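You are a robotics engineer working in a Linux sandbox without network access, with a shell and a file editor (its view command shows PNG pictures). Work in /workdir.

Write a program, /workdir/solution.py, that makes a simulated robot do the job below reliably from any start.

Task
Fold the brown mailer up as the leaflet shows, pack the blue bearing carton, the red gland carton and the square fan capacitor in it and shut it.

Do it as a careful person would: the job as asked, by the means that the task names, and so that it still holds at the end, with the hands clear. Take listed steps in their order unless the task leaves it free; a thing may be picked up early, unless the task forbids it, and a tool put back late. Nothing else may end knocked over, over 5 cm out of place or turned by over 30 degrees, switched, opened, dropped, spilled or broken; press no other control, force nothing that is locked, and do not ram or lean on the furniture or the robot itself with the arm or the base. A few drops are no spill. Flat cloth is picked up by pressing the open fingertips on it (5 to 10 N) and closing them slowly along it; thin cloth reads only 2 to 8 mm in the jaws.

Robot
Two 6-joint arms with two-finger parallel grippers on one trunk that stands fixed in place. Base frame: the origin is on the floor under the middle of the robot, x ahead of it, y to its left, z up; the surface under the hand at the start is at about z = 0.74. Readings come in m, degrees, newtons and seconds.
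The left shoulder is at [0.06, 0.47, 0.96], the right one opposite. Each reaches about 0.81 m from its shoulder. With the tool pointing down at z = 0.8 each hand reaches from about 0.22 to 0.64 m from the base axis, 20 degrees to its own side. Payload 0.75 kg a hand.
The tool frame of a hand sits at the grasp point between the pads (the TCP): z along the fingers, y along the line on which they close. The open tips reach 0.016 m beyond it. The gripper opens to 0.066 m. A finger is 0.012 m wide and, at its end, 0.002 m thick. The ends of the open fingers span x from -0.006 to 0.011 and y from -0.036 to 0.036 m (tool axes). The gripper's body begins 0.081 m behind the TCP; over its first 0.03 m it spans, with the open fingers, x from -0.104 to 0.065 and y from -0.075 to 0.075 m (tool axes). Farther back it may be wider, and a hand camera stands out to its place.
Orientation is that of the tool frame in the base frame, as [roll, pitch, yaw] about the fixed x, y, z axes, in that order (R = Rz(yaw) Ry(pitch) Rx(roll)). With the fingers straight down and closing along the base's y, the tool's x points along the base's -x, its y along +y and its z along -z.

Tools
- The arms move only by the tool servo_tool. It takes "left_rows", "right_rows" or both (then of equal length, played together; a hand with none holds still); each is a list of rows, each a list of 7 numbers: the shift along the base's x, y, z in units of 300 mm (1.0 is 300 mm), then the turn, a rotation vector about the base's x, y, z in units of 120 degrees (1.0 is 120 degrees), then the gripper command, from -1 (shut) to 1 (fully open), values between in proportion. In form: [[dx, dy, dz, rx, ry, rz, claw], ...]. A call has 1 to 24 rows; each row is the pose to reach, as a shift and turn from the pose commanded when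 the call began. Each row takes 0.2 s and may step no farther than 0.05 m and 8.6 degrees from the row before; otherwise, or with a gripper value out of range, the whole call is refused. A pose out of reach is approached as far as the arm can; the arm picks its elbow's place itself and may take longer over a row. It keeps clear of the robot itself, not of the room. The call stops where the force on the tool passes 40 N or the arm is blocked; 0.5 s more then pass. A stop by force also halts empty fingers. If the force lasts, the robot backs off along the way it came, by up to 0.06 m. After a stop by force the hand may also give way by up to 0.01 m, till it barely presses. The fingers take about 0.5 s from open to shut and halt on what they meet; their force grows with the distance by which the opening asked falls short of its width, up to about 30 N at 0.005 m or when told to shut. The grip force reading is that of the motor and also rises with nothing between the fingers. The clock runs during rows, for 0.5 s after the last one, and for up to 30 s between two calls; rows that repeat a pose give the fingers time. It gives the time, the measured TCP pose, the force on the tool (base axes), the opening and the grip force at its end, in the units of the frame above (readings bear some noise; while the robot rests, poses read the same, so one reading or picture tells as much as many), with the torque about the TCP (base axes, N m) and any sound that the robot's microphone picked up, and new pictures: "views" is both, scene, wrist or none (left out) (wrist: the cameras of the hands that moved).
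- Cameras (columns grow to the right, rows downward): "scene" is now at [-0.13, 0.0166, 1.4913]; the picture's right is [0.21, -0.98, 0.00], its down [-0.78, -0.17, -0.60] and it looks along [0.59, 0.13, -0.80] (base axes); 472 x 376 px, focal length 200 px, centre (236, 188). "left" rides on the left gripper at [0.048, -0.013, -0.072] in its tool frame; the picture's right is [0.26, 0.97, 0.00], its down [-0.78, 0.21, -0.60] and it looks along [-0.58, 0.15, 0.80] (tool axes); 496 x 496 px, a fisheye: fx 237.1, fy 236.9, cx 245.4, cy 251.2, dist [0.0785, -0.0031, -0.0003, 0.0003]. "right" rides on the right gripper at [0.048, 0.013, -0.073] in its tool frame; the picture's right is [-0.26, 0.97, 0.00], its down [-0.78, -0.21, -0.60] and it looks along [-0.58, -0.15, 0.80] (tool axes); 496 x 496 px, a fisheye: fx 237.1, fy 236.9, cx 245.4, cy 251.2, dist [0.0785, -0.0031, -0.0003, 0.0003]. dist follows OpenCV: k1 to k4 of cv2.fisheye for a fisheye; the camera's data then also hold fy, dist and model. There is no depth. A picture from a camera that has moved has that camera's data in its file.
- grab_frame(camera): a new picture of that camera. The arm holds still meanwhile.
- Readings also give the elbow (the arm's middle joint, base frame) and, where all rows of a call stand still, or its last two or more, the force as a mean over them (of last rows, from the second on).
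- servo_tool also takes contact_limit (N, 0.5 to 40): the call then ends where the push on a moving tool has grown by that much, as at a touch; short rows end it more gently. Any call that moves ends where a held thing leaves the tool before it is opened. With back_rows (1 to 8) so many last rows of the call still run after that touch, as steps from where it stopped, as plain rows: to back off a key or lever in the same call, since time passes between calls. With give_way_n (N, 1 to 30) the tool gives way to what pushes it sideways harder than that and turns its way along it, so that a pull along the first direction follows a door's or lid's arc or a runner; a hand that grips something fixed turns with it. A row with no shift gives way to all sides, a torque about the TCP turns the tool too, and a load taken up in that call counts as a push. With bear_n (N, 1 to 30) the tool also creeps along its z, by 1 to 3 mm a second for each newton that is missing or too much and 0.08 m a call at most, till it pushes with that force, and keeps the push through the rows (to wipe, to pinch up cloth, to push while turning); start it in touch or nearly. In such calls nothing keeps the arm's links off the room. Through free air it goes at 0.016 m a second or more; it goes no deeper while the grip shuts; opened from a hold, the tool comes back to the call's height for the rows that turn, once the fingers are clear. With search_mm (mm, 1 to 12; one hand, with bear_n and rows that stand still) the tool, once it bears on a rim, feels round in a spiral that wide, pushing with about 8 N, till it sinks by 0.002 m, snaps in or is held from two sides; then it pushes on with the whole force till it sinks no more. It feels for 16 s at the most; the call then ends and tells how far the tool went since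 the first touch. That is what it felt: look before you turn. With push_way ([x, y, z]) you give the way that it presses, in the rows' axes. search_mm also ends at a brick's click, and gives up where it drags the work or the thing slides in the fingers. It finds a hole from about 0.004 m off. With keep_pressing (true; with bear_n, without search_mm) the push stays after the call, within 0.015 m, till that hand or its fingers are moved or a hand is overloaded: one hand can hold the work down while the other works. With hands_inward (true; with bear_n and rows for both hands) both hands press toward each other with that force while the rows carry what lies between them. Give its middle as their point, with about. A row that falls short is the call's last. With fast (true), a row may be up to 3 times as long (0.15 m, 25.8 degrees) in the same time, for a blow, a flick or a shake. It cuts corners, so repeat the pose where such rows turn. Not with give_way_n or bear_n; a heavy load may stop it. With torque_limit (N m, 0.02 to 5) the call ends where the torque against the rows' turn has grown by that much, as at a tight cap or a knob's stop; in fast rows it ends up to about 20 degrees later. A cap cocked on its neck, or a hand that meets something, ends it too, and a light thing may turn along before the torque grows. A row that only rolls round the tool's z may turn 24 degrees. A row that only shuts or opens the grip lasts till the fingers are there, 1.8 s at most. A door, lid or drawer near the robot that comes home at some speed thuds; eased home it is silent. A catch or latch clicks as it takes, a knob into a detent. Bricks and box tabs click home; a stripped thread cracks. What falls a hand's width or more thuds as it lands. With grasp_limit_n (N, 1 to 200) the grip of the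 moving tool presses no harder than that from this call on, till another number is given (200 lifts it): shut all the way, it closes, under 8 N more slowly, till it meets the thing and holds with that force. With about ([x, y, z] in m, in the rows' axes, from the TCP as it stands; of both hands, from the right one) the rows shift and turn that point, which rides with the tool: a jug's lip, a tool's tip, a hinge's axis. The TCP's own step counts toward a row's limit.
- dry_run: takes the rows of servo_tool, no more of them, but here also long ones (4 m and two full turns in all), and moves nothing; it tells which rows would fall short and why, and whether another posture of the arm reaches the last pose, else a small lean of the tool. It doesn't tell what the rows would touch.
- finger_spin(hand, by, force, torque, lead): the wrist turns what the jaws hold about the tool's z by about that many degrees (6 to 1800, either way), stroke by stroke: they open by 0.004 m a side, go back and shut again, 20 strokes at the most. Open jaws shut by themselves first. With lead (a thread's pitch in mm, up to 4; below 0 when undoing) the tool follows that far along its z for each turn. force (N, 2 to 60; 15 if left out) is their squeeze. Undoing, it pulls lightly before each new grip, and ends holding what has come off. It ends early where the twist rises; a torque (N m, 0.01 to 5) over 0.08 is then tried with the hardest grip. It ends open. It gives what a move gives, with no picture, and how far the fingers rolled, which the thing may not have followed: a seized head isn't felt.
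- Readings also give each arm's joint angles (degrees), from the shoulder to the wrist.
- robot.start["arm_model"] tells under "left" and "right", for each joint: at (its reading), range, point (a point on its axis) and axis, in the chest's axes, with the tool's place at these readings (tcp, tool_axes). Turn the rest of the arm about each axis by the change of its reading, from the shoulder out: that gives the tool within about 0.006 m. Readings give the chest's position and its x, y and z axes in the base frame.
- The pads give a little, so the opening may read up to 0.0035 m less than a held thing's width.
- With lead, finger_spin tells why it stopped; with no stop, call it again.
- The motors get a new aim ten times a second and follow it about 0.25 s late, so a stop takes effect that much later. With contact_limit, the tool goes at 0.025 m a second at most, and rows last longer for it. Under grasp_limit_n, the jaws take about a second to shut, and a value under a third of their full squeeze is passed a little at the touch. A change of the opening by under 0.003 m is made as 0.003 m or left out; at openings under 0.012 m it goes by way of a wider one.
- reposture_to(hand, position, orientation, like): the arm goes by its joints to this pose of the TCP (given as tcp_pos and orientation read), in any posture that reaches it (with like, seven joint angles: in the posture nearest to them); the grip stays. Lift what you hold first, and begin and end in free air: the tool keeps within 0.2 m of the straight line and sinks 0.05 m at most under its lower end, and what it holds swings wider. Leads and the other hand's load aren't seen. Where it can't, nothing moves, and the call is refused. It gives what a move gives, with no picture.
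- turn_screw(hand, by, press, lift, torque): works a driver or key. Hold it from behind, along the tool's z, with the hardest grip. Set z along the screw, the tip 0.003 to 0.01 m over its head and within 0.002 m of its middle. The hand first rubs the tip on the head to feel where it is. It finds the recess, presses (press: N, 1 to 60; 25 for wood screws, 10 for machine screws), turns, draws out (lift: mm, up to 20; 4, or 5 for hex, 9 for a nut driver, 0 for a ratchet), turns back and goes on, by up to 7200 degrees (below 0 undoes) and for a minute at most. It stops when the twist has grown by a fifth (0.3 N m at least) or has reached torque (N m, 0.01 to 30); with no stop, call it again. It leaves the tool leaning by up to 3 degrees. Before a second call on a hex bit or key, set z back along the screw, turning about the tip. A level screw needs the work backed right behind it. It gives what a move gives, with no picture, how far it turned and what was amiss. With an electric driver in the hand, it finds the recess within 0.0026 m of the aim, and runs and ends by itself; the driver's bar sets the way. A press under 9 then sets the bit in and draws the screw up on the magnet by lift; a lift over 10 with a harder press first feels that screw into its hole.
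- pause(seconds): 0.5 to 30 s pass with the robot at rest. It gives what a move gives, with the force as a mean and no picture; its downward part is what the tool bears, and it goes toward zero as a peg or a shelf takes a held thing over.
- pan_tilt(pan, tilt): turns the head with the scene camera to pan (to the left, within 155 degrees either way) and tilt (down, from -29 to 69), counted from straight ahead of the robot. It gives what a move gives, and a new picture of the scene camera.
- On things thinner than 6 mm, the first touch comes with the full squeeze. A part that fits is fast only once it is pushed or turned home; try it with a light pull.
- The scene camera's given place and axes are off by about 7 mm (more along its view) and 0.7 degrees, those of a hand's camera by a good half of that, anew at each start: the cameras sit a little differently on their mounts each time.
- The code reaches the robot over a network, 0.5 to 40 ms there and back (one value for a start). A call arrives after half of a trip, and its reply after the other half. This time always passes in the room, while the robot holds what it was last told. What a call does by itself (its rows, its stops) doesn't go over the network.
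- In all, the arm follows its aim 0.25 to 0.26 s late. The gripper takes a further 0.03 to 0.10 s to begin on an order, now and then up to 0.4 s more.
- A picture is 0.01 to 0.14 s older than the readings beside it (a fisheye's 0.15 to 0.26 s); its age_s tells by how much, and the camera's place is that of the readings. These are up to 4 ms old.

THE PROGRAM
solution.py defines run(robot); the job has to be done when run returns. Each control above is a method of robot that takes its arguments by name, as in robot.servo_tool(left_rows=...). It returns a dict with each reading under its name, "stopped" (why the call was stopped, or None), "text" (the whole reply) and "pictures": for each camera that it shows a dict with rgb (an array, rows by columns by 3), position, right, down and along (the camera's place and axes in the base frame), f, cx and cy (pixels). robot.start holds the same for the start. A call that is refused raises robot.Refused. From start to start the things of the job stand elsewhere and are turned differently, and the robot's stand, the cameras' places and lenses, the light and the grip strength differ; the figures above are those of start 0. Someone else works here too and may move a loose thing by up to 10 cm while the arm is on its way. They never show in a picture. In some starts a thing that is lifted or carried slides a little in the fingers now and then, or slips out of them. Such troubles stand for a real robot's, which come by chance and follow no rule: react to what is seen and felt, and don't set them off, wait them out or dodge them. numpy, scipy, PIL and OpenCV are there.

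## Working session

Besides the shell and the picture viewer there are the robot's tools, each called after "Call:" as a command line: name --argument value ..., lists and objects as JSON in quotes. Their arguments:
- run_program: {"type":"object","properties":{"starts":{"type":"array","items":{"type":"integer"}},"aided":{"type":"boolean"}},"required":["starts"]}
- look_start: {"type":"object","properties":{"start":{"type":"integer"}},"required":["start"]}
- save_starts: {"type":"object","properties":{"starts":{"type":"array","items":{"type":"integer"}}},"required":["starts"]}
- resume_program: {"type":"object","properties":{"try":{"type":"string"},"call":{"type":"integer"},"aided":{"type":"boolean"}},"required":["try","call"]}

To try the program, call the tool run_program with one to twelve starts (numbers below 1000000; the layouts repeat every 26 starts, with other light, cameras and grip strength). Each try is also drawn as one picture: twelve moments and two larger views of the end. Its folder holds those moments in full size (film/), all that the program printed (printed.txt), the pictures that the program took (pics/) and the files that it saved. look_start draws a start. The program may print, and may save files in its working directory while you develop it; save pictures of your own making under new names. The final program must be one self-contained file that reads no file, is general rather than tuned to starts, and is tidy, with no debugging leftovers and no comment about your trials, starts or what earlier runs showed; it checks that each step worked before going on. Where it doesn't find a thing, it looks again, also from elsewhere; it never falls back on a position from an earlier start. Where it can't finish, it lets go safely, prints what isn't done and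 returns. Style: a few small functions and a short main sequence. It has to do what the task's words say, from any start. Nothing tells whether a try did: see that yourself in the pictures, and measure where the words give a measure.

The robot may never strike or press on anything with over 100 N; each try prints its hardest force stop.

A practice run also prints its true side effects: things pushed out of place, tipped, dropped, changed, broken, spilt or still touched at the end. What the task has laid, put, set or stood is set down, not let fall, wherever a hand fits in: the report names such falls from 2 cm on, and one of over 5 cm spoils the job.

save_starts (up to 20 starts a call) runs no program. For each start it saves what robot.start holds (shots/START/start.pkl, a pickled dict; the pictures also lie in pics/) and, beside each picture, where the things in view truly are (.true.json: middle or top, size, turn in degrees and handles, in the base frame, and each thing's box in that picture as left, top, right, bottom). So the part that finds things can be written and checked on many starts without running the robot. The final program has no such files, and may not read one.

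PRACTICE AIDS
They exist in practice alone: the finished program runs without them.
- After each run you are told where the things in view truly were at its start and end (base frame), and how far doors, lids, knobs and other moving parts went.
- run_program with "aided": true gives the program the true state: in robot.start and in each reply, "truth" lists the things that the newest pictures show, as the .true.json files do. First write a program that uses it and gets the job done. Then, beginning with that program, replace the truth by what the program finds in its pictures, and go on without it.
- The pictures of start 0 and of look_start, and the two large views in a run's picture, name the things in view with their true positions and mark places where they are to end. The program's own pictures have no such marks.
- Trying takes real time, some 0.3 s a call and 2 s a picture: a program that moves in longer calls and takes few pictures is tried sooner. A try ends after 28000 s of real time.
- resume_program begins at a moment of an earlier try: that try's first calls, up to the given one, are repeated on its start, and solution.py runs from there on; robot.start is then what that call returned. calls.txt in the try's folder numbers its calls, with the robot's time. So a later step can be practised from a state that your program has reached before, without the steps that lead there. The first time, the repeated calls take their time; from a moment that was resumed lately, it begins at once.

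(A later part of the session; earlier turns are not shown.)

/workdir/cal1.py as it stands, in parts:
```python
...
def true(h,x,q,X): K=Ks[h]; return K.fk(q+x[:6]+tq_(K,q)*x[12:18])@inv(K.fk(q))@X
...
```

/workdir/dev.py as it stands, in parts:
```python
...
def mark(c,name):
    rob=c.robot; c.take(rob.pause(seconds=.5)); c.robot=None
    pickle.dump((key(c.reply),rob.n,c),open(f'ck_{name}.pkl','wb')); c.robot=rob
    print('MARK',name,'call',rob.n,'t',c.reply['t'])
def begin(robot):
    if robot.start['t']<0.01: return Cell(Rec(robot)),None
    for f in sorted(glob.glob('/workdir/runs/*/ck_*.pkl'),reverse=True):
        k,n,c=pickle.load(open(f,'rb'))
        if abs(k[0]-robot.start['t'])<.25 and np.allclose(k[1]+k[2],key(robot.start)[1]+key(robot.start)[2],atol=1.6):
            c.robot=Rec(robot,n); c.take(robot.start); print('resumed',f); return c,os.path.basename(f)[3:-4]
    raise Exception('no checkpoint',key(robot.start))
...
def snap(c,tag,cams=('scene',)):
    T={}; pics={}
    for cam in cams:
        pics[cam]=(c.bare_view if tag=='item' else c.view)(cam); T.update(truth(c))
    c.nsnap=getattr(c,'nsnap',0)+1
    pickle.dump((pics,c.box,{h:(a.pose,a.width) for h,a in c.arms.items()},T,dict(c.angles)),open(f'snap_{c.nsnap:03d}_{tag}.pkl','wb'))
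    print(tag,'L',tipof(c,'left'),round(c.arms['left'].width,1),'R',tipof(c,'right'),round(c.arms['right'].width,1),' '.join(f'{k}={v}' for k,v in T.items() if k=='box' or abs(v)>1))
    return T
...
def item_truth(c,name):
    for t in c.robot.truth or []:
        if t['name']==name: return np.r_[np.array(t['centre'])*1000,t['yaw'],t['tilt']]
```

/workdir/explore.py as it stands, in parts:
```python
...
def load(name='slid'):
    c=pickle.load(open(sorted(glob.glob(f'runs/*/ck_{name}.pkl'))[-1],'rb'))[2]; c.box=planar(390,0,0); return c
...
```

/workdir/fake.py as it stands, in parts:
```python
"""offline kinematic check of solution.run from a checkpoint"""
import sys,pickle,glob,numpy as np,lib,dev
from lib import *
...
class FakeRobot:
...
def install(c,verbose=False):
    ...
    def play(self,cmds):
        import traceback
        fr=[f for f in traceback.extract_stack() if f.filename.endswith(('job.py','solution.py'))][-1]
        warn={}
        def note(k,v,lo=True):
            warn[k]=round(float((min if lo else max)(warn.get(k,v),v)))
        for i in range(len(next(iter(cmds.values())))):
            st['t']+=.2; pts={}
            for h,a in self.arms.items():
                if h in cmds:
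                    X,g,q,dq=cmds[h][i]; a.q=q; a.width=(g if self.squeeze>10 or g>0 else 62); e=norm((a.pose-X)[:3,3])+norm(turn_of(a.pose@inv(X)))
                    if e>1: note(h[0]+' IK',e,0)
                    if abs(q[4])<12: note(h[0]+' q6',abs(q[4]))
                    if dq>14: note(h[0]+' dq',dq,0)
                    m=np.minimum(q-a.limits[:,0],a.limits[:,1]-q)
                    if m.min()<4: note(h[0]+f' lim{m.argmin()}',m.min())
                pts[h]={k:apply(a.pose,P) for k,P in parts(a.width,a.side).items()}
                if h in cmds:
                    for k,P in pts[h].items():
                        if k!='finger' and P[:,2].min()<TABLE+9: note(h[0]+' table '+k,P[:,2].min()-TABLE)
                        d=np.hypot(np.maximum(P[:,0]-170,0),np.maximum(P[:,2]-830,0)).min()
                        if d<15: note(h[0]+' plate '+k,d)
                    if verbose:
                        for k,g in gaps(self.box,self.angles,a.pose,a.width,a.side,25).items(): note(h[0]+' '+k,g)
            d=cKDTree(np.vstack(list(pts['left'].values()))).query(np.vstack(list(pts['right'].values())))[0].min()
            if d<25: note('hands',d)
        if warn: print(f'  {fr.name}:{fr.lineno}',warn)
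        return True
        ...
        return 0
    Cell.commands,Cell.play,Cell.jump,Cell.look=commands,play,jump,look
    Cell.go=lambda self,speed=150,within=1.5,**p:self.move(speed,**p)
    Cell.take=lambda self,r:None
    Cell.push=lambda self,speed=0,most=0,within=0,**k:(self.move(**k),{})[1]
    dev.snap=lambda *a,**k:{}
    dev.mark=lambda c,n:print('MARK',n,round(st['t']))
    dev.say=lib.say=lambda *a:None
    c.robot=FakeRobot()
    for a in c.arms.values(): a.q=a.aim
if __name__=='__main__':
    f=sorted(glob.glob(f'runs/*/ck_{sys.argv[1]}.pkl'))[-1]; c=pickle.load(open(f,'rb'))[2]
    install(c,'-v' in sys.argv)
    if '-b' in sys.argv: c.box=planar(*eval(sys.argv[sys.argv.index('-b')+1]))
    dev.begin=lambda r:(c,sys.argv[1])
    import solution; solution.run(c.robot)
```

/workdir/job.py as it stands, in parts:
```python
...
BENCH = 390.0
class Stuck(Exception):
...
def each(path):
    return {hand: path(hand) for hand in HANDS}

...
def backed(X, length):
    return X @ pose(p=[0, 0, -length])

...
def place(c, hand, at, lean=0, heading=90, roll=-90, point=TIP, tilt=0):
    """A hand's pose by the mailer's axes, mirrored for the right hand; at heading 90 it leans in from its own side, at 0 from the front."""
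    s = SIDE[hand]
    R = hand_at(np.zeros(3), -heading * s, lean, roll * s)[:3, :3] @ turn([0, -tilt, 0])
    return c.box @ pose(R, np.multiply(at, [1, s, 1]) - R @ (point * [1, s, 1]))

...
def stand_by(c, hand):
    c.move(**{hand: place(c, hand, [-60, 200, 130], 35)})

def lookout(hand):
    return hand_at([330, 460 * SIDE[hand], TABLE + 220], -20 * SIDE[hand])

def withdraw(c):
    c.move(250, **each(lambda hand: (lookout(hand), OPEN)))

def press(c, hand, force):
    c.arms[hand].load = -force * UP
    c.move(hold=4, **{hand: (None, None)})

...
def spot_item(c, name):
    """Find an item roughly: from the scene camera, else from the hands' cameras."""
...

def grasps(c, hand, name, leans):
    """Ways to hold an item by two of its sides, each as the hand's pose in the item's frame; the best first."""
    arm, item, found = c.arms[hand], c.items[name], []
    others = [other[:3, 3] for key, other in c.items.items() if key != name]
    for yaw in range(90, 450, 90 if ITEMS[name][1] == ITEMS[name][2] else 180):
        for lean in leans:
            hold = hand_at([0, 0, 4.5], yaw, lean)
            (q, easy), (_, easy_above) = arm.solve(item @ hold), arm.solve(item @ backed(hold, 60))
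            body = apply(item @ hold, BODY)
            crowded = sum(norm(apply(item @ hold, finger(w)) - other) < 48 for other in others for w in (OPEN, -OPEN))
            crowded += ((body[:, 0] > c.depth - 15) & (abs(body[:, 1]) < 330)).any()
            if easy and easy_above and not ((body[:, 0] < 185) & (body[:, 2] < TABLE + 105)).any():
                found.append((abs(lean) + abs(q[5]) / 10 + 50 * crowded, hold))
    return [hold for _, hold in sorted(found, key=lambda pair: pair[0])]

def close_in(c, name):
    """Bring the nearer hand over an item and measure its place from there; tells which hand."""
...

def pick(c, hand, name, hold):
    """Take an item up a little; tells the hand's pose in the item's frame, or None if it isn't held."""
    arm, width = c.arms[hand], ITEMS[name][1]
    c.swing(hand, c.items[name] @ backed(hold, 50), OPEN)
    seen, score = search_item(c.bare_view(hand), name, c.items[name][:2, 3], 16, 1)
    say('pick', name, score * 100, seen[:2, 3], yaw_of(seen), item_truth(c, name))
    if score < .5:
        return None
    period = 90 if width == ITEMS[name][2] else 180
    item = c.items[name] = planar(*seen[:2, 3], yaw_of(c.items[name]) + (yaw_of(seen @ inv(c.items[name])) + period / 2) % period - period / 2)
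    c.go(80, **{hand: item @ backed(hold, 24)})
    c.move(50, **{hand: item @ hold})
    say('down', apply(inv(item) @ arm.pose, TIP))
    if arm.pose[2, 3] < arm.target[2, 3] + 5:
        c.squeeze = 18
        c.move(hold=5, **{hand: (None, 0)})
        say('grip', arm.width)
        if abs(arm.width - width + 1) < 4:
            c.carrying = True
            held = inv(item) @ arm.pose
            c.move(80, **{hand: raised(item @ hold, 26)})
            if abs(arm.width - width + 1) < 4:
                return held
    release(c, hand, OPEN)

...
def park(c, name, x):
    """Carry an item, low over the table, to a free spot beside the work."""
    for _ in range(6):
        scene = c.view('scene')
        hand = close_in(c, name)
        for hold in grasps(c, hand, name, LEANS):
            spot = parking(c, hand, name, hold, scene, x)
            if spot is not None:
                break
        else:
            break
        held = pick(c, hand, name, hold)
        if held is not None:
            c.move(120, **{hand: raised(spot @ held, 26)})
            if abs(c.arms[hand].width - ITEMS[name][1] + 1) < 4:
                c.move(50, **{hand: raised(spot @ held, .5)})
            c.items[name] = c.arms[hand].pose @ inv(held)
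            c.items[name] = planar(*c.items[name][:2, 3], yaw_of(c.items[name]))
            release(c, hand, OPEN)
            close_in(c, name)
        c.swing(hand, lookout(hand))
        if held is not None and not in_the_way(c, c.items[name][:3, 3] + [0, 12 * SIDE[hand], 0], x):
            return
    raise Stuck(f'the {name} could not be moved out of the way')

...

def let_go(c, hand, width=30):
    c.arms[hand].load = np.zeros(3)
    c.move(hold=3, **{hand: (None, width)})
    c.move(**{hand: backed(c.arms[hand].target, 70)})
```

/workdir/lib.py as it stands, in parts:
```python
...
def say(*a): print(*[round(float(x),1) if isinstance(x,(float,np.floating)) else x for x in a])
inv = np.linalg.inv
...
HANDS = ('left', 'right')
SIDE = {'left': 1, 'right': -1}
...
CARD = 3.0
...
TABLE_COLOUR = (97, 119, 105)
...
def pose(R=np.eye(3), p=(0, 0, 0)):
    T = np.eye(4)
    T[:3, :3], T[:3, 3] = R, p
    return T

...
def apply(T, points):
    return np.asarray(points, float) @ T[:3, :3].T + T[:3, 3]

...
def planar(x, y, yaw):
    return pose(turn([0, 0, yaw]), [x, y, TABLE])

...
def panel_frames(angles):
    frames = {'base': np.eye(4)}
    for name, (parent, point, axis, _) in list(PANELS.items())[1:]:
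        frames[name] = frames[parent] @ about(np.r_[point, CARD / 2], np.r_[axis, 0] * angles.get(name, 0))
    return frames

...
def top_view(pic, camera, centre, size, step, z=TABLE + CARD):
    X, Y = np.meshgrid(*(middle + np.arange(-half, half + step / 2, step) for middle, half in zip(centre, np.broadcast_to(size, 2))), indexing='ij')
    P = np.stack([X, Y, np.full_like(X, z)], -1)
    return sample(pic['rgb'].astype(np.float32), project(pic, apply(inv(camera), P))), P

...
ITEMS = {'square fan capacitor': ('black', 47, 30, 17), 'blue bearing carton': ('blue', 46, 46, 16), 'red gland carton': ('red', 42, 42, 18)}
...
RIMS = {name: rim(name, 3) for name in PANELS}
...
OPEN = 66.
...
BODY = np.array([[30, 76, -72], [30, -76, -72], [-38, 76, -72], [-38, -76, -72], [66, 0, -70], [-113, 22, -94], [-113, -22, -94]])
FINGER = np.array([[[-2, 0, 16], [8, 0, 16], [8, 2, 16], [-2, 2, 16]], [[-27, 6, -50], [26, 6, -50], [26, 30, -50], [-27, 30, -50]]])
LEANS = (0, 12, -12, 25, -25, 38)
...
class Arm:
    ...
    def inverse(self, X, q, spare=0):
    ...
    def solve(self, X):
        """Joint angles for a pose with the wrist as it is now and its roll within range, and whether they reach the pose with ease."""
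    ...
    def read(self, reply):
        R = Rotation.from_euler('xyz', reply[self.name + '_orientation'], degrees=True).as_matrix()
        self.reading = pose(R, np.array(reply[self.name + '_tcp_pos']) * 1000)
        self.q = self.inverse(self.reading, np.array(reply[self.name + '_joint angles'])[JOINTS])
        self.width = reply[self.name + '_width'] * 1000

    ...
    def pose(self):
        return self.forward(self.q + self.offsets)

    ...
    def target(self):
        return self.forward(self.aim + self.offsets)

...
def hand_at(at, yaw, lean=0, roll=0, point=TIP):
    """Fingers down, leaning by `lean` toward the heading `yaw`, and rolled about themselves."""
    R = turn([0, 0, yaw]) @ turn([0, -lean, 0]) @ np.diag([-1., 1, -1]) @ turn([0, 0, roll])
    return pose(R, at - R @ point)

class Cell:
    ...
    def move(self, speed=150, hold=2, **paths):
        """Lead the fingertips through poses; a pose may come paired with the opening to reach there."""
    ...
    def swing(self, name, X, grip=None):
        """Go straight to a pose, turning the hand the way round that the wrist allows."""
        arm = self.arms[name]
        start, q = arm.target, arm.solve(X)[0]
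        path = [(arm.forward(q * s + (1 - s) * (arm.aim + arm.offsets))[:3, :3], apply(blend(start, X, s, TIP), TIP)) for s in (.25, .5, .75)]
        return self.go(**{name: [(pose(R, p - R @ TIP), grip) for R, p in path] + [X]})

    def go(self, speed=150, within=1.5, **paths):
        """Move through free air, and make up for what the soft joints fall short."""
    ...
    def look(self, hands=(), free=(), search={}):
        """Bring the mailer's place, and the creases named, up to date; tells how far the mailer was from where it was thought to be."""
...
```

Call:
resume_program --try "033_start25" --call 430 --aided true

```text
start 25: the program ran to its end; ended at 598 s after 80 calls; force stops 0; side effects: spares box right side is still touched; spares box right inner is still touched; spares box left side is still touched; spares box left inner is still touched; picture: runs/034_start25/film.png
truly, at the start (base frame, m): brown mailer middle [0.243, 0.058, 0.741], turned -94.0 degrees; blue bearing carton middle [0.4, 0.296, 0.748], turned 110.0 degrees; brown mailer inside top [0.247, 0.058, 0.743], turned -94.0 degrees; red gland carton middle [0.571, 0.367, 0.749], turned 108.0 degrees; square fan capacitor middle [0.488, -0.165, 0.748], turned -101.0 degrees; brown mailer right back ear middle [0.321, -0.068, 0.741], turned to 0.0 degrees (shut 90.0, open 0.0); brown mailer right outer wall middle [0.234, -0.072, 0.741], turned to -0.0 degrees (shut 90.0, open 0.0); brown mailer right wall top middle [0.231, -0.107, 0.741], turned to 0.0 degrees (shut 90.0, open 0.0); brown mailer back wall middle [0.331, 0.052, 0.741], turned to -0.0 degrees (shut 90.0, open 0.0); brown mailer right inner wall middle [0.229, -0.141, 0.741], turned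 to 0.0 degrees (shut 90.0, open 0.0); brown mailer right lid wing middle [0.409, -0.064, 0.741], turned to 0.0 degrees (shut 90.0, open 0.0); brown mailer right front ear middle [0.148, -0.056, 0.741], turned to -0.0 degrees (shut 90.0, open 0.0); brown mailer left inner wall middle [0.256, 0.257, 0.741], turned to 0.0 degrees (shut 90.0, open 0.0); brown mailer lid middle [0.417, 0.046, 0.741], turned to -0.0 degrees (shut 90.0, open 0.0); brown mailer front wall middle [0.155, 0.064, 0.741], turned to -0.0 degrees (shut 90.0, open 0.0); brown mailer left wall top middle [0.254, 0.222, 0.741], turned to 0.0 degrees (shut 90.0, open 0.0)
truly, at the end (base frame, m): brown mailer middle [0.372, -0.004, 0.742], turned -88.0 degrees; blue bearing carton middle [0.398, 0.44, 0.748], turned 112.0 degrees; brown mailer inside top [0.376, -0.004, 0.743], turned -88.0 degrees; red gland carton middle [0.571, 0.367, 0.749], turned 108.0 degrees; brown mailer left inner wall middle [0.369, 0.088, 0.775], turned to 100.6 degrees (shut 90.0, open 0.0); brown mailer left outer wall middle [0.369, 0.095, 0.773], turned to 89.7 degrees (shut 90.0, open 0.0); brown mailer left wall top middle [0.369, 0.091, 0.805], turned to 79.7 degrees (shut 90.0, open 0.0); brown mailer right wall top middle [0.375, -0.099, 0.805], turned to 80.2 degrees (shut 90.0, open 0.0); brown mailer right inner wall middle [0.375, -0.096, 0.775], turned to 100.1 degrees (shut 90.0, open 0.0); brown mailer right outer wall middle [0.375, -0.102, 0.773], turned to 89.7 degrees (shut 90.0, open 0.0); brown mailer right front ear middle [0.343, -0.1, 0.772], turned to 89.5 degrees (shut 90.0, open 0.0); brown mailer left front ear middle [0.337, 0.09, 0.772], turned to 89.5 degrees (shut 90.0, open 0.0); brown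 mailer left back ear middle [0.401, 0.092, 0.772], turned to 89.5 degrees (shut 90.0, open 0.0); brown mailer right back ear middle [0.408, -0.098, 0.772], turned to 89.5 degrees (shut 90.0, open 0.0); brown mailer left lid wing middle [0.427, 0.108, 0.86], turned to 1.1 degrees (shut 90.0, open 0.0); brown mailer right lid wing middle [0.435, -0.112, 0.86], turned to 0.9 degrees (shut 90.0, open 0.0)
truly, parts that move: brown mailer right back ear turns from 90 (shut) to 0 (open) degrees: 0 at the start, -8.2 to 158.2 on the way, 89.5 at the end; brown mailer right outer wall turns from 90 (shut) to 0 (open) degrees: -0 at the start, -0 to 90.4 on the way, 89.7 at the end; brown mailer right wall top turns from 90 (shut) to 0 (open) degrees: 0 at the start, -0.2 to 98.3 on the way, 80.2 at the end; brown mailer back wall turns from 90 (shut) to 0 (open) degrees: -0 at the start, -0 to 88.1 on the way, 88.1 at the end; brown mailer right inner wall turns from 90 (shut) to 0 (open) degrees: 0 at the start, 0 to 110.2 on the way, 100.1 at the end; brown mailer right lid wing turns from 90 (shut) to 0 (open) degrees: 0 at the start, 0 to 1 on the way, 0.9 at the end; brown mailer right front ear turns from 90 (shut) to 0 (open) degrees: -0 at the start, -4.3 to 172 on the way, 89.5 at the end; brown mailer left inner wall turns from 90 (shut) to 0 (open) degrees: 0 at the start, 0 to 109.6 on the way, 100.6 at the end
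, -0.001, 0.741], 2.0, 0) Rtop=67.8 Linner=100.6 Louter=89.7 Ltop=79.7 LfrontE=89.5 Router=90.3 Rinner=39.7 RfrontE=90.6 LbackE=89.5 RbackE=89.9
8 L [-10.   97.3  33.6] 8.6 R [-13.5 -83.5  36. ] 36.6 box=([0.374, -0.001, 0.741], 2.0, 0) Linner=100.6 Louter=89.8 Ltop=79.7 Rtop=97.4 Router=88.5 RfrontE=89.4 LfrontE=89.5 Rinner=40.3 LbackE=89.5 RbackE=89.4 Lwing=1.1
9 L [-10.3  97.1  33.6] 8.6 R [-13.6 -86.1  34. ] 24.8 box=([0.374, -0.002, 0.741], 2.0, 0) Linner=100.6 Louter=89.7 Ltop=79.7 Rtop=98.3 RfrontE=89.4 Router=88.9 Rinner=55.4 LfrontE=89.5 LbackE=89.5 RbackE=89.4 front=88.5 Lwing=1.1
10 L [-10.8  96.6  33.5] 8.6 R [-13.8 -88.3  34.1] 19.5 box=([0.374, -0.002, 0.741], 2.0, 0) Linner=100.6 Louter=89.7 Ltop=79.7 Rtop=97.7 RfrontE=89.4 Router=89.1 Rinner=63.4 LfrontE=89.5 LbackE=89.5 RbackE=89.4 front=88.5 Lwing=1.1
11 L [-11.6  95.1  33.5] 8.6 R [-14.1 -89.8  34.3] 19.1 box=([0.373, -0.003, 0.741], 3.0, 0) Linner=100.6 Louter=89.7 Ltop=79.7 Rtop=97.5 RfrontE=89.4 Rinner=63.7 Router=89.1 LfrontE=89.5 LbackE=89.5 RbackE=89.4 front=88.5 Lwing=1.1
shut L [-11.6  95.1  33.4] 8.6 R [-14.1 -89.9  34.4] 19.1 box=([0.373, -0.003, 0.741], 3.0, 0) Linner=100.6 Louter=89.7 Ltop=79.7 Rtop=97.1 RfrontE=89.4 Rinner=64.2 Router=89.1 LfrontE=89.5 LbackE=89.5 RbackE=89.4 front=88.5 Lwing=1.1
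drawn L [-11.7  95.1  33.4] 8.6 R [-13.4 -89.9  35.4] 20.5 box=([0.374, -0.003, 0.741], 3.0, 0) Linner=100.6 Louter=89.7 Ltop=79.7 Rtop=96.6 Rinner=65.0 RfrontE=89.4 Router=89.1 LfrontE=89.5 LbackE=89.5 RbackE=89.4 front=88.5 Lwing=1.1
rock2 L [-11.6  95.1  33.4] 8.6 R [-15.  -92.6  37. ] 12.9 box=([0.373, -0.003, 0.742], 2.0, 0) Linner=100.6 Louter=89.7 Ltop=79.7 Rtop=74.5 Rinner=97.2 Router=89.3 RfrontE=89.5 LfrontE=89.5 LbackE=89.5 RbackE=89.5 Lwing=1.1
rock8 L [-11.9  94.8  33.5] 8.6 R [-16.7 -94.3  37.3] 9.6 box=([0.372, -0.004, 0.742], 2.0, 0) Linner=100.6 Louter=89.7 Ltop=79.7 Rtop=69.8 Rinner=110.2 Router=90.0 RfrontE=89.6 LfrontE=89.5 LbackE=89.5 RbackE=89.6 Lwing=1.1
   !! 595.5 ['heard: click, click']
rock0 L [-12.   94.6  33.5] 8.6 R [-16.7 -94.9  36.5] 8.6 box=([0.372, -0.004, 0.742], 2.0, 0) Linner=100.6 Louter=89.7 Ltop=79.7 Rtop=80.2 Rinner=100.1 Router=90.1 RfrontE=89.7 LfrontE=89.5 LbackE=89.5 RbackE=89.7 Lwing=1.1
locked L [-11.8  94.8  33.4] 8.6 R [-16.4 -94.9  36.4] 8.6 box=([0.372, -0.004, 0.742], 2.0, 0) Linner=100.6 Louter=89.7 Ltop=79.7 Rtop=80.2 Rinner=100.1 Router=89.7 RfrontE=89.5 LfrontE=89.5 LbackE=89.5 RbackE=89.5 Lwing=1.1
MARK sides call 510 t 597.9
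```

```bash
cd /workdir && head -c 2600 runs/034_start25/printed.txt | cut -c1-260; ls runs/027_start25 | head -40; python3 - <<'E'
import json
d=json.load(open('shots/25/pics/000_scene.true.json')) if __import__('os').path.exists('shots/25/pics/000_scene.true.json') else None
import glob
print(glob.glob('shots/25/*')+glob.glob('shots/25/pics/*'))
if d:
  for t in (d if isinstance(d,list) else d.get('things',[])):
    if 'mailer ' not in t['name'] or 'inside' in t['name'] or 'lid' in t['name']: print(t)
E
python3 show.py 034 "[]" 4 330 "" 
```

```text
resumed /workdir/runs/033_start25/ck_rocked.pkl
look r n 177 moved 10.2 [376.2  -3.9   1.6] err [ 3.2  2.1 -0.4] 
held L [-9.8 95.  33.7] 8.6 R [ -56.6 -208.3  128.3] 29.7 box=([0.373, -0.006, 0.742], 2.0, 1) Linner=100.7 Ltop=79.7 Louter=89.7 LfrontE=89.5 LbackE=89.5 Lwing=1.1 front=87.3 back=87.6 Rinner=14.4 RfrontE=-4.3
swept L [-9.1 96.8 33.7] 8.6 R [ 40.9 -59.   35.9] 0.0 box=([0.376, -0.004, 0.742], 3.0, 0) RbackE=158.2 Linner=100.7 Ltop=79.7 Louter=89.7 LfrontE=89.5 LbackE=89.5 back=87.9 Lwing=1.1 RfrontE=-4.3
round L [-9.1 97.9 33.7] 8.9 R [ -42.8 -103.8   26. ] 47.5 box=([0.378, -0.003, 0.741], 4.0, 0) Linner=100.7 Louter=89.7 Ltop=79.7 LfrontE=89.5 LbackE=89.5 RbackE=81.0 Rinner=14.4 Lwing=1.1 front=88.1 RfrontE=83.2
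pinch L [-10.1  97.4  33.6] 8.6 R [-57.4 -61.3  24. ] 6.9 box=([0.372, -0.004, 0.742], 1.0, 0) RfrontE=172.0 Linner=100.6 Louter=89.7 Ltop=79.7 LfrontE=89.5 front=88.4 RbackE=81.0 Lwing=1.1 back=88.0 LbackE=89.5
look r n 300 moved 2.5 [377.   -1.7   1.5] err [ 4.   2.3 -0.5] 
ears L [-11.5  95.   33.6] 8.6 R [ -61.8 -202.5  131.8] 49.8 box=([0.373, -0.004, 0.742], 2.0, 0) Linner=100.6 Louter=89.7 Ltop=79.7 LfrontE=89.5 LbackE=89.5 Lwing=1.1 front=88.4 back=88.1 Rinner=14.4
MARK ears2 call 468 t 566.1
6 L [-10.1  97.2  33.6] 8.6 R [-11.9 -79.6  51.6] 58.7 box=([0.374, -0.001, 0.741], 2.0, 0) Rtop=49.6 Linner=100.6 Louter=89.7 Ltop=79.7 LfrontE=89.5 Router=90.4 Rinner=39.2 RfrontE=90.6 LbackE=89.5 RbackE=90.0
7 L [-10.1  97.2  33.6] 8.6 R [-12.2 -79.5  47.2] 48.2 box=([0.374, -0.001, 0.741], 2.0, 0) Rtop=67.8 Linner=100.6 Louter=89.7 Ltop=79.7 LfrontE=89.5 Router=90.3 Rinner=39.7 RfrontE=90.6 LbackE=89.5 RbackE=89.9
8 L [-10.   97.3  33.6] 8.6 R [-13.5 -83.5  36. ] 36.6 box=([0.374, -0.001, 0.741], 2.0, 0) Linner=100.6 Louter=89.8 Ltop=79.7 Rtop=97.4 Router=88.5 RfrontE=89.4 LfrontE=89.5 Rinner=40.3 LbackE=89.5 RbackE=89.4 Lwing=1.1
9 L [-10.3  97.1  33.6] 8.6 R [-13.6 -86.1  34. ] 24.8 box=([0.374, -0.002, 0.741], 2.0, 0) Linner=100.6 Louter=89.7 Ltop=79.7 Rtop=98.3 RfrontE=89.4 Router=88.9 Rinner=55.4 LfrontE=89.5 LbackE=89.5 RbackE=89.4 front=88.5 Lwing=1.1
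10 L [-10.8  96.6  33.5] 8.6 R [-13.8 -88.3  34.1] 19.5 box=([0.374, -0.002, 0.741], 2.0, 0) Linner=100.6 Louter=89.7 Ltop=79.7 Rtop=97.7 RfrontE=89.4 Router=89.1 Rinner=63.4 LfrontE=89.5 LbackE=89.5 RbackE=89.4 front=88.5 Lwing=1.1
11 L [-11.6  95.1  33.5] 8.6 R [-14.1 -89.8  34.3] 19.1 box=([0.373, -0.003, 0.741], 3.0, 0) Linner=100.6 Louter=89.7 Ltop=79.7 Rtop=97.5 RfrontE=89.4 Rinner=63.7 Router=89.1 LfrontE=89.5 LbackE=89.5 RbackE=89.4 front=88.5 Lwing=1.1
shut L [-11.6  9
calls.txt
ck_parked.pkl
ck_slid.pkl
film
film.png
pics
printed.txt
snap_001_item.pkl
snap_002_item.pkl
solution.py
['shots/25/start.pkl', 'shots/25/pics', 'shots/25/pics/000_scene.png', 'shots/25/pics/000_left.json', 'shots/25/pics/000_left.png', 'shots/25/pics/000_scene.json', 'shots/25/pics/000_scene.true.json', 'shots/25/pics/000_right.true.json', 'shots/25/pics/000_right.png', 'shots/25/pics/000_left.true.json', 'shots/25/pics/000_right.json']
{'name': 'brown mailer', 'centre': [0.243, 0.058, 0.741], 'size': [0.196, 0.113, 0.003], 'yaw': -94.0, 'tilt': 0, 'foot_top_z': [0.74, 0.743], 'box': [208, 175, 269, 203]}
{'name': 'blue bearing carton', 'centre': [0.4, 0.296, 0.748], 'size': [0.046, 0.046, 0.016], 'yaw': 110.0, 'tilt': 0, 'foot_top_z': [0.74, 0.756], 'box': [173, 141, 187, 156]}
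{'name': 'brown mailer inside', 'top': [0.247, 0.058, 0.743], 'size': [0.152, 0.086], 'yaw': -94.0}
{'name': 'red gland carton', 'centre': [0.571, 0.367, 0.749], 'size': [0.042, 0.042, 0.018], 'yaw': 108.0, 'tilt': 0, 'foot_top_z': [0.74, 0.758], 'box': [167, 107, 179, 119]}
{'name': 'square fan capacitor', 'centre': [0.488, -0.165, 0.748], 'size': [0.047, 0.037, 0.017], 'yaw': -101.0, 'tilt': 0, 'foot_top_z': [0.74, 0.757], 'box': [297, 138, 312, 149]}
{'name': 'brown mailer right lid wing', 'centre': [0.409, -0.064, 0.741], 'handles': [[0.419, -0.088, 0.741]], 'moves': 'turns', 'axis': [-1.0, 0.07, 0.0], 'pivot': [0.409, -0.041, 0.741], 'now': 0.0, 'shut_open': [90.0, 0.0], 'box': [269, 146, 286, 169]}
{'name': 'brown mailer lid', 'centre': [0.417, 0.046, 0.741], 'moves': 'turns', 'axis': [-0.07, -1.0, 0.0], 'pivot': [0.362, 0.05, 0.741], 'now': -0.0, 'shut_open': [90.0, 0.0], 'box': [221, 138, 273, 169]}
```

View /workdir/runs/034_start25/film.png

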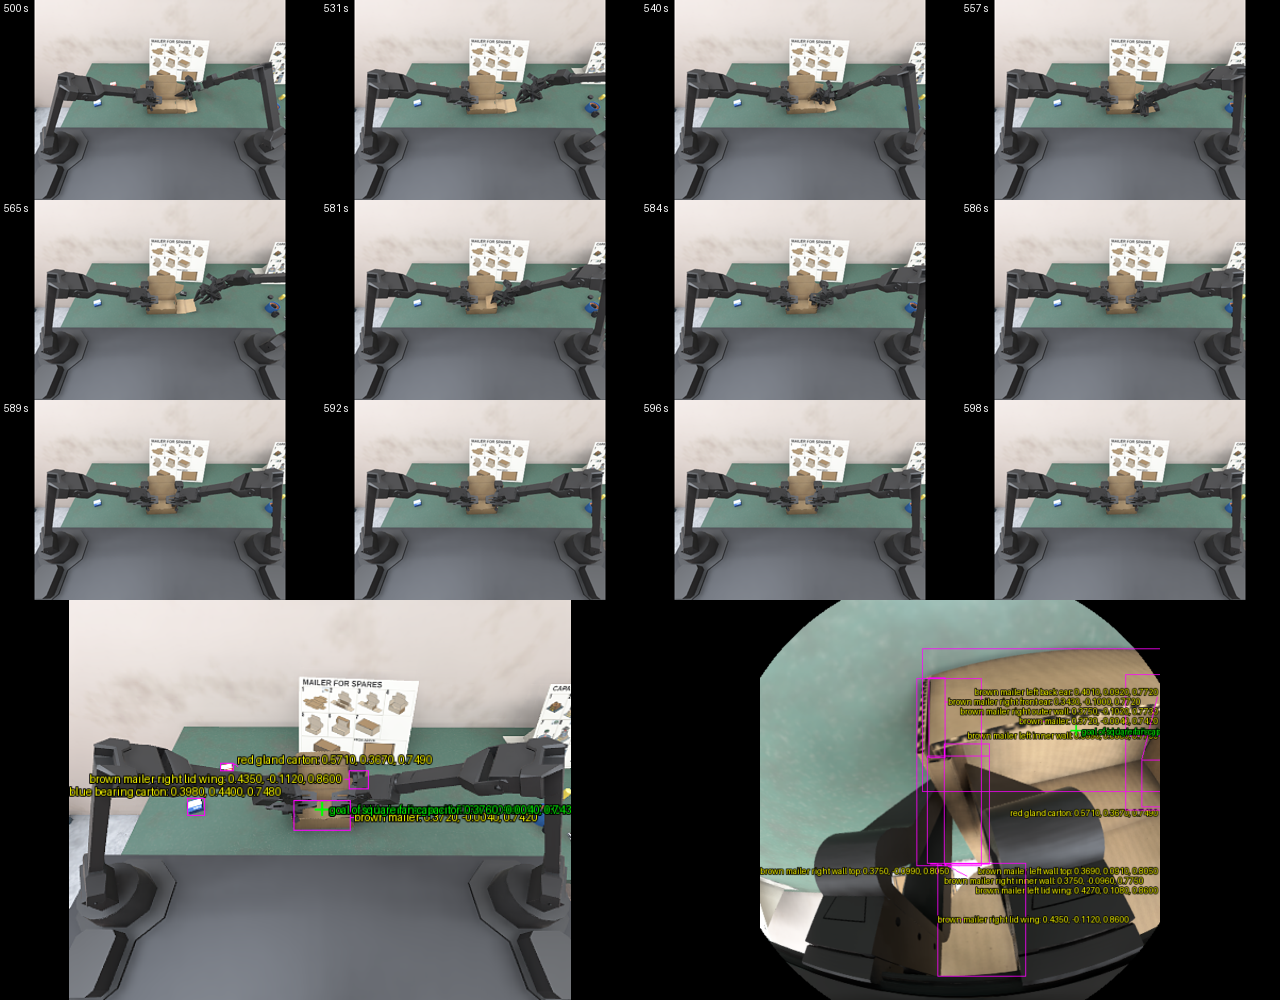

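```bash
cd /workdir
python3 - <<'E'
s=open('lib.py').read()
s=s.replace("""FINGER = np.array([[[-2""","""BULK = np.array([[[-15, -52, -20], [16, 52, 16]], [[-27, -62, -72], [30, 62, -20]], [[-38, -76, -103], [30, 76, -72]],
                 [[30, -31, -92], [66, 31, -70]], [[-113, -22, -135], [-38, 22, -94]], [[-37, -37, -230], [37, 37, -103]]])
FINGER = np.array([[[-2""")
open('lib.py','w').write(s)
s=open('job.py').read()
s=s.replace('''def grasps(c, hand, name, leans):
    """Ways to hold an item by two of its sides, each as the hand's pose in the item's frame; the best first."""''','''def touches_mailer(c, X, margin=8):
    frames = panel_frames(c.angles)
    P = np.vstack([apply(inv(X) @ c.box @ frames[name], points[:, :3]) for name, points in RIMS.items()])
    return any(((P > low - margin) & (P < high + margin)).all(1).any() for low, high in BULK)

def grasps(c, hand, name, leans, worst=np.inf):
    """Ways to hold an item by two of its sides, each as the hand's pose in the item's frame; the best first."""''')
s=s.replace("""            if easy and easy_above and not""","""            crowded += 2 * any(touches_mailer(c, item @ backed(hold, length)) for length in (0, 35, 70))
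            if crowded <= worst and easy and easy_above and not""")
s+='''
# ---------------------------------------------------------------- packing

SPOTS = {'square fan capacitor': (28, 0, -25), 'blue bearing carton': (-16, -32, -4), 'red gland carton': (-16, 32, -4)}

def holds_item(c, hand, name):
    return abs(c.arms[hand].width - ITEMS[name][1] + 1) < 4

def carry_in(c, hand, name):
    """Carry the held item round the lid and over a side wall, and set it down in the mailer."""
    (u, v, lean), s = SPOTS[name], SIDE[hand]
    at = lambda u, v, z: c.box @ hand_at([u, v, CARD + 4.5 + z], 180, lean)
    steps = (lambda: c.swing(hand, at(u - 25, 270 * s, 30)), lambda: c.move(**{hand: [at(u - 25, 200 * s, 80), at(u - 20, v, 80)]}),
             lambda: c.look([hand]), lambda: c.go(60, **{hand: at(u - 4, v, 62)}), lambda: c.go(60, **{hand: at(u, v, 22)}))
    for step in steps:
        step()
        snap(c, 'carry', (hand,))
        if not holds_item(c, hand, name):
            return False
    for z in (12, 0):
        if c.arms[hand].pose[2, 3] < c.arms[hand].target[2, 3] + 3:
            c.move(30, **{hand: at(u, v, z)})
    snap(c, 'down', (hand,))
    say(item_truth(c, name))
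    c.squeeze, c.carrying = 200, False
    c.move(hold=3, **{hand: (None, ITEMS[name][1] + 9)})
    c.move(80, **{hand: at(u - 10 * (lean < -10), v, 80)})
    snap(c, 'laid', (hand, 'scene'))
    say(item_truth(c, name))
    c.move(**{hand: [at(u - 25, v, 90), at(u - 25, 270 * s, 90)]})
    return True

def pack(c, name):
    for attempt in range(6):
        hand = close_in(c, name)
        holds = grasps(c, hand, name, SPOTS[name][2:], attempt)
        if not holds:
            park(c, name, BENCH)
        elif pick(c, hand, name, holds[0]) is not None:
            done = carry_in(c, hand, name)
            c.squeeze, c.carrying = 200, False
            c.swing(hand, lookout(hand), OPEN)
            if done:
                del c.items[name]
                return
    raise Stuck(f'the {name} could not be packed')
'''
open('job.py','w').write(s)
E
cat > solution.py <<'E'
import sys; sys.path.insert(0,'/workdir')
from job import *
def run(robot):
    c,at=begin(robot)
    for h in HANDS: c.angles.update({h+' outer':90,h+' top':82,h+' inner':98,h+' front ear':90,h+' back ear':90,'front':88,'back':88})
    h='right'
    let_go(c,h)
    top=lambda z:(place(c,h,[-10,93,z],30,tilt=15),0)
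    c.move(**{h:top(85)}); c.go(**{h:top(72)}); c.move(30,**{h:top(66)})
    for f in (6,14):
        press(c,h,f); snap(c,f'top{f}',('scene',))
    c.arms[h].load=np.zeros(3); c.move(**{h:top(90)}); snap(c,'topfree',('scene',))
    let_go(c,'left')
    for h in HANDS: stand_by(c,h)
    c.look(HANDS,['lid'])
    snap(c,'tray',('scene','left','right'))
    withdraw(c)
    mark(c,'tray')
    say({k:v[:2,3] for k,v in c.items.items()},c.depth)
    c.items={name:spot_item(c,name) for name in ITEMS}
    for name in ITEMS:
        pack(c,name)
        mark(c,name.split()[0])
E
python3 - <<'E'
s=open('/workdir/fake.py').read()
s=s.replace("    c.robot=FakeRobot()\n","""    c.robot=FakeRobot()
    import job
    truth={'square fan capacitor':planar(488,-165,-101),'blue bearing carton':planar(398,440,112),'red gland carton':planar(571,367,108)}
    truth.update(eval(os.environ.get('ITEMS','{}')))
    job.spot_item=lambda c,n:c.items.get(n,truth[n]) if getattr(c,'faked',0) else truth[n]
    job.search_item=lambda view,n,centre,*a:(c.items[n],1)
    job.holds_item=lambda *a:True
    Cell.bare_view=Cell.view=lambda s,n:None
    job.top_view=lambda *a:top_view({'rgb':np.zeros((9,9,3),np.uint8)+np.uint8(TABLE_COLOUR),'f':0,'cx':4,'cy':4},np.eye(4),*a[-4:])
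    Cell.view=lambda s,n:()
    job.item_truth=lambda *a:None
""").replace("import sys,","import os,sys,")
open('/workdir/fake.py','w').write(s)
s=open('/workdir/job.py').read()
h='''def holds_item(c, hand, name):
    return abs(c.arms[hand].width - ITEMS[name][1] + 1) < 4

'''
s=s.replace(h,'').replace('def pick(',h+'def pick(')
s=s.replace("abs(arm.width - width + 1) < 4","holds_item(c, hand, name)").replace("if abs(c.arms[hand].width - ITEMS[name][1] + 1) < 4:","if holds_item(c, hand, name):")
open('/workdir/job.py','w').write(s)
E
python3 fake.py sides -v
```

```text
Traceback (most recent call last):
  File "/workdir/fake.py", line 98, in <module>
    import solution; solution.run(c.robot)
                     ~~~~~~~~~~~~^^^^^^^^^
  File "/workdir/solution.py", line 4, in run
    c,at=begin(robot)
         ~~~~~^^^^^^^
  File "/workdir/dev.py", line 20, in begin
    if robot.start['t']<0.01: return Cell(Rec(robot)),None
       ^^^^^^^^^^^
AttributeError: 'FakeRobot' object has no attribute 'start'
```

```bash
cd /workdir && python3 - <<'E'
s=open('fake.py').read()
s=s.replace("    dev.begin=lambda r:(c,sys.argv[1])\n","").replace("    install(c,'-v' in sys.argv)","    dev.begin=lambda r:(c,sys.argv[1])\n    install(c,'-v' in sys.argv)")
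s=s.replace("fr=[f for f in traceback.extract_stack() if f.filename.endswith(('job.py','solution.py'))][-1]","fr=[f for f in traceback.extract_stack() if f.filename.endswith(('job.py','solution.py'))][-1]")
open('fake.py','w').write(s)
E
python3 fake.py sides -v
```

```text
  let_go:396 {'r finger/right front ear': 8, 'r finger/right outer': 7, 'r finger/right top': 5, 'r finger/right inner': 4, 'r d405/lid': 6, 'r d405/tuck': 3}
  run:9 {'r dq': 22}
  let_go:396 {'l finger/left front ear': 4, 'l finger/left outer': 0, 'l finger/left top': 2, 'l finger/left inner': 7, 'l d405/lid': 4, 'l d405/tuck': 0}
  let_go:397 {'l d405/tuck': 7}
  stand_by:46 {'l dq': 14}
MARK tray 8
  pick:168 {'r fish/right wing': 7}
  pick:172 {'r fish/right wing': 7}
  pick:177 {'r fish/right wing': 5}
  park:216 {'r fish/right wing': 6}
  <lambda>:407 {'r q6': 8, 'r IK': 195, 'r lim3': 2}
  <lambda>:407 {'r IK': 386, 'r lim3': 2, 'r plate rail': 0, 'r plate finger': 0, 'r plate d405': 0, 'r plate wrist': 13}
  <lambda>:408 {'r IK': 372, 'r lim3': 2, 'r plate finger': 0, 'r plate rail': 0, 'r plate d405': 0, 'r plate wrist': 1}
  <lambda>:408 {'r IK': 351, 'r lim3': 2, 'r plate finger': 0, 'r plate rail': 0, 'r plate d405': 0, 'r plate wrist': 0, 'r plate fish': 0, 'r table rail': 8}
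  carry_in:416 {'r IK': 346, 'r lim3': 2, 'r plate finger': 0, 'r table rail': 0, 'r plate rail': 0, 'r plate fish': 0, 'r plate d405': 0, 'r plate wrist': 0}
  carry_in:416 {'r IK': 340, 'r lim3': 2, 'r plate finger': 0, 'r table rail': -10, 'r plate rail': 0, 'r plate fish': 0, 'r plate d405': 3, 'r plate wrist': 0, 'r table d405': 6}
  carry_in:420 {'r lim3': 2, 'r plate finger': 0, 'r table rail': -10, 'r plate rail': 0, 'r plate fish': 0, 'r table d405': 6, 'r plate d405': 12, 'r plate wrist': 0}
  carry_in:421 {'r IK': 382, 'r lim3': 2, 'r plate finger': 0, 'r table rail': -7, 'r plate rail': 0, 'r plate fish': 0, 'r plate d405': 0, 'r plate wrist': 0}
  carry_in:424 {'r IK': 389, 'r lim3': 2, 'r plate finger': 0, 'r plate rail': 0, 'r plate d405': 0, 'r plate wrist': 15}
MARK square 82
  carry_in:420 {'l finger/right top': 6, 'l finger/right inner': 5}
MARK blue 109
  carry_in:420 {'l finger/left inner': 7}
MARK red 141/workdir/job.py:196: RuntimeWarning: overflow encountered in multiply
  room = cv2.distanceTransform(bare.astype(np.uint8), cv2.DIST_L2, 5)[8:-8:2, 8:-8:2] * 5
```

```bash
cd /workdir && cat > t10.py <<'E'
from explore import *
c=load('sides')
for bx in (360,390,410):
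  c.box=planar(bx,0,0)
  for hand in HANDS:
    a=c.arms[hand]; s=SIDE[hand]
    a.q=a.inverse(lookout(hand),np.array([0,0,100,0,70,0.]))-a.offsets; a.aim=a.q
    for (u,v,z,lean) in ((-40,270*s,30,0),(-40,270*s,30,-10),(-30,200*s,80,-8),(0,0,80,-25),(28,0,0,-25),(-16,-32,0,-4),(-36,-32,80,-4),(-16,32,0,-4)):
        print(bx,hand,(u,v,z,lean),*a.solve(c.box@hand_at([u,v,7.5+z],180,lean)))
E
python3 t10.py
```

```text
360 left (-40, 270, 30, 0) [  37.9   16.5  125.9   -0.    37.6 -142.1] True
360 left (-40, 270, 30, -10) [  42.3   13.6  132.3  -14.7   27.5 -125. ] True
360 left (-30, 200, 80, -8) [  48.7   14.2  116.4   -8.7   44.3 -125.4] True
360 left (0, 0, 80, -25) [  66.3   40.8   74.2  -27.3   57.6 -100.4] True
360 left (28, 0, 0, -25) [ 63.5  51.2  71.  -29.6  50.  -98.8] True
360 left (-16, -32, 0, -4) [  62.1   58.4   52.    -3.9   67.8 -116.6] True
360 left (-36, -32, 80, -4) [  63.9   49.4   53.6   -3.8   75.2 -115.2] True
360 left (-16, 32, 0, -4) [  58.7   46.6   75.8   -4.2   55.6 -119. ] True
360 right (-40, -270, 30, 0) [  37.9   16.6  125.8   -0.    37.6 -142.1] True
360 right (-40, -270, 30, -10) [  42.4   13.7  132.2  -14.8   27.5 -124.9] True
360 right (-30, -200, 80, -8) [  48.8   14.3  116.3   -8.7   44.4 -125.3] True
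360 right (0, 0, 80, -25) [  66.3   40.9   74.   -27.3   57.6 -100.4] True
360 right (28, 0, 0, -25) [ 63.5  51.3  70.9 -29.6  50.1 -98.8] True
360 right (-16, -32, 0, -4) [  58.8   46.7   75.6   -4.2   55.7 -119. ] True
360 right (-36, -32, 80, -4) [  60.7   37.    76.8   -3.9   64.2 -117.7] True
360 right (-16, 32, 0, -4) [  62.1   58.5   51.7   -3.9   67.9 -116.5] True
390 left (-40, 270, 30, 0) [  34.9   19.6  120.4   -0.    40.  -145.2] True
390 left (-40, 270, 30, -10) [  38.7   16.4  127.3  -13.    29.1 -130.4] True
390 left (-30, 200, 80, -8) [  45.3   17.3  111.6   -8.    45.8 -129.4] True
390 left (0, 0, 80, -25) [  63.3   43.3   69.4  -26.4   58.3 -104.4] True
390 left (28, 0, 0, -25) [  60.7   53.9   65.5  -28.2   51.3 -103.3] True
390 left (-16, -32, 0, -4) [  59.5   62.8   43.1   -3.7   72.1 -119.5] True
390 left (-36, -32, 80, -4) [  61.2   53.5   45.7   -3.6   78.8 -118.2] True
390 left (-16, 32, 0, -4) [  56.    49.5   69.8   -3.9   58.5 -122.1] True
390 right (-40, -270, 30, 0) [  34.9   19.6  120.3   -0.    40.  -145.1] True
390 right (-40, -270, 30, -10) [  38.8   16.5  127.2  -13.    29.1 -130.3] True
390 right (-30, -200, 80, -8) [  45.4   17.3  111.5   -8.    45.8 -129.4] True
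390 right (0, 0, 80, -25) [  63.3   43.4   69.3  -26.4   58.4 -104.5] True
390 right (28, 0, 0, -25) [  60.7   54.    65.3  -28.2   51.4 -103.3] True
390 right (-16, -32, 0, -4) [  56.    49.6   69.6   -3.9   58.5 -122.1] True
390 right (-36, -32, 80, -4) [  57.8   40.    71.3   -3.7   66.6 -120.8] True
390 right (-16, 32, 0, -4) [  59.5   62.9   42.8   -3.7   72.3 -119.5] True
410 left (-40, 270, 30, 0) [  33.1   21.7  116.5   -0.    41.8 -146.9] True
410 left (-40, 270, 30, -10) [  36.6   18.4  123.7  -11.9   30.4 -133.6] True
410 left (-30, 200, 80, -8) [  43.3   19.4  108.1   -7.5   46.9 -131.9] True
410 left (0, 0, 80, -25) [  61.4   45.2   65.7  -25.7   59.1 -107.2] True
410 left (28, 0, 0, -25) [  58.9   56.    61.1  -27.1   52.6 -106.4] True
410 left (-16, -32, 0, -4) [  57.8   66.8   34.9   -3.5   76.2 -121.5] False
410 left (-36, -32, 80, -4) [  59.5   57.1   38.8   -3.5   82.1 -120.1] True
410 left (-16, 32, 0, -4) [  54.2   51.8   65.2   -3.8   60.7 -124.1] True
410 right (-40, -270, 30, 0) [  33.1   21.7  116.4   -0.    41.8 -146.9] True
410 right (-40, -270, 30, -10) [  36.6   18.4  123.6  -11.9   30.4 -133.6] True
410 right (-30, -200, 80, -8) [  43.3   19.5  108.    -7.6   46.9 -131.9] True
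410 right (0, 0, 80, -25) [  61.4   45.3   65.6  -25.7   59.2 -107.2] True
410 right (28, 0, 0, -25) [  58.9   56.1   60.9  -27.1   52.7 -106.5] True
410 right (-16, -32, 0, -4) [  54.2   51.9   65.    -3.8   60.8 -124.1] True
410 right (-36, -32, 80, -4) [  56.    42.3   67.1   -3.6   68.4 -122.8] True
410 right (-16, 32, 0, -4) [  57.8   67.    34.5   -3.5   76.3 -121.4] False
```

```bash
cd /workdir && python3 - <<'E'
s=open('job.py').read()
old=s[s.index("    at = lambda u, v, z: c.box @ hand_at([u, v, CARD + 4.5 + z], 180, lean)"):s.index("             lambda: c.look([hand])")]
s=s.replace(old,"""    at = lambda u, v, z, lean=lean: c.box @ hand_at([u, v, CARD + 4.5 + z], 180, lean)
    steps = (lambda: c.swing(hand, at(-40, 270 * s, 30, 0)), lambda: c.move(**{hand: [at(-35, 200 * s, 80, -4), at(u - 20, v, 80)]}),
""")
s=s.replace("c.move(**{hand: [at(u - 25, v, 90), at(u - 25, 270 * s, 90)]})","c.move(**{hand: [at(u - 25, v, 90), at(-40, 270 * s, 100, 0)]})")
s=s.replace('''def let_go(''','''def square_up(c):
    """With both side walls in the hands, draw the tray to the place where it is packed."""
    goal = planar(BENCH - 30, 0, 0)
    for arm in c.arms.values():
        arm.load = np.zeros(3)
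    c.move(40, **each(lambda hand: goal @ inv(c.box) @ c.arms[hand].target))
    c.box = goal

def let_go(''')
open('job.py','w').write(s)
s=open('solution.py').read()
s=s.replace("    h='right'\n","    square_up(c)\n    h='right'\n")
open('solution.py','w').write(s)
E
python3 fake.py sides -v 2>&1 | grep -v Warn
```

```text
  room = cv2.distanceTransform(bare.astype(np.uint8), cv2.DIST_L2, 5)[8:-8:2, 8:-8:2] * 5
  square_up:399 {'l finger/left front ear': 0, 'l finger/left outer': 0, 'l finger/left top': 0, 'l finger/left inner': 0, 'l d405/lid': 5, 'l d405/tuck': 3, 'r finger/right front ear': 0, 'r finger/right outer': 0, 'r finger/right top': 0, 'r finger/right inner': 0, 'r finger/front': 1, 'l finger/front': 8}
  let_go:404 {'r finger/right front ear': 8, 'r finger/right outer': 7, 'r finger/right top': 5, 'r finger/right inner': 4, 'r d405/lid': 6, 'r d405/tuck': 3}
  run:10 {'r dq': 24}
  run:10 {'r q6': 11}
  run:10 {'r q6': 10}
  press:56 {'r q6': 10}
  press:56 {'r q6': 10}
  let_go:404 {'l finger/left front ear': 4, 'l finger/left outer': 0, 'l finger/left top': 2, 'l finger/left inner': 7, 'l d405/lid': 4, 'l d405/tuck': 0}
  let_go:405 {'l d405/tuck': 7}
  stand_by:46 {'l dq': 15}
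MARK tray 9
  pick:160 {'r fish/right wing': 5}
  pick:167 {'r fish/right wing': 5}
  pick:168 {'r fish/right wing': 6}
  pick:172 {'r fish/right wing': 7}
  pick:177 {'r fish/right wing': 6}
  park:216 {'r fish/right wing': 4}
MARK square 50
  carry_in:428 {'l finger/right top': 6, 'l finger/right inner': 5}
MARK blue 77
  carry_in:428 {'l finger/left inner': 7}
MARK red 109
```

```bash
cd /workdir && sed -i 's/place(c,h,\[-10,93,z\],30,tilt=15)/place(c,h,[-20,93,z],45,roll=-60)/' solution.py && python3 fake.py sides -v 2>&1 | grep -v Warn | grep -v "square_up\|room"
```

```text
  let_go:404 {'r finger/right front ear': 8, 'r finger/right outer': 7, 'r finger/right top': 5, 'r finger/right inner': 4, 'r d405/lid': 6, 'r d405/tuck': 3}
  run:10 {'r dq': 23}
  let_go:404 {'l finger/left front ear': 4, 'l finger/left outer': 0, 'l finger/left top': 2, 'l finger/left inner': 7, 'l d405/lid': 4, 'l d405/tuck': 0}
  let_go:405 {'l d405/tuck': 7}
  stand_by:46 {'l dq': 15}
MARK tray 10
  pick:160 {'r fish/right wing': 5}
  pick:167 {'r fish/right wing': 5}
  pick:168 {'r fish/right wing': 6}
  pick:172 {'r fish/right wing': 7}
  pick:177 {'r fish/right wing': 6}
  park:216 {'r fish/right wing': 4}
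MARK square 51
  carry_in:428 {'l finger/right top': 6, 'l finger/right inner': 5}
MARK blue 78
  carry_in:428 {'l finger/left inner': 7}
MARK red 110
```

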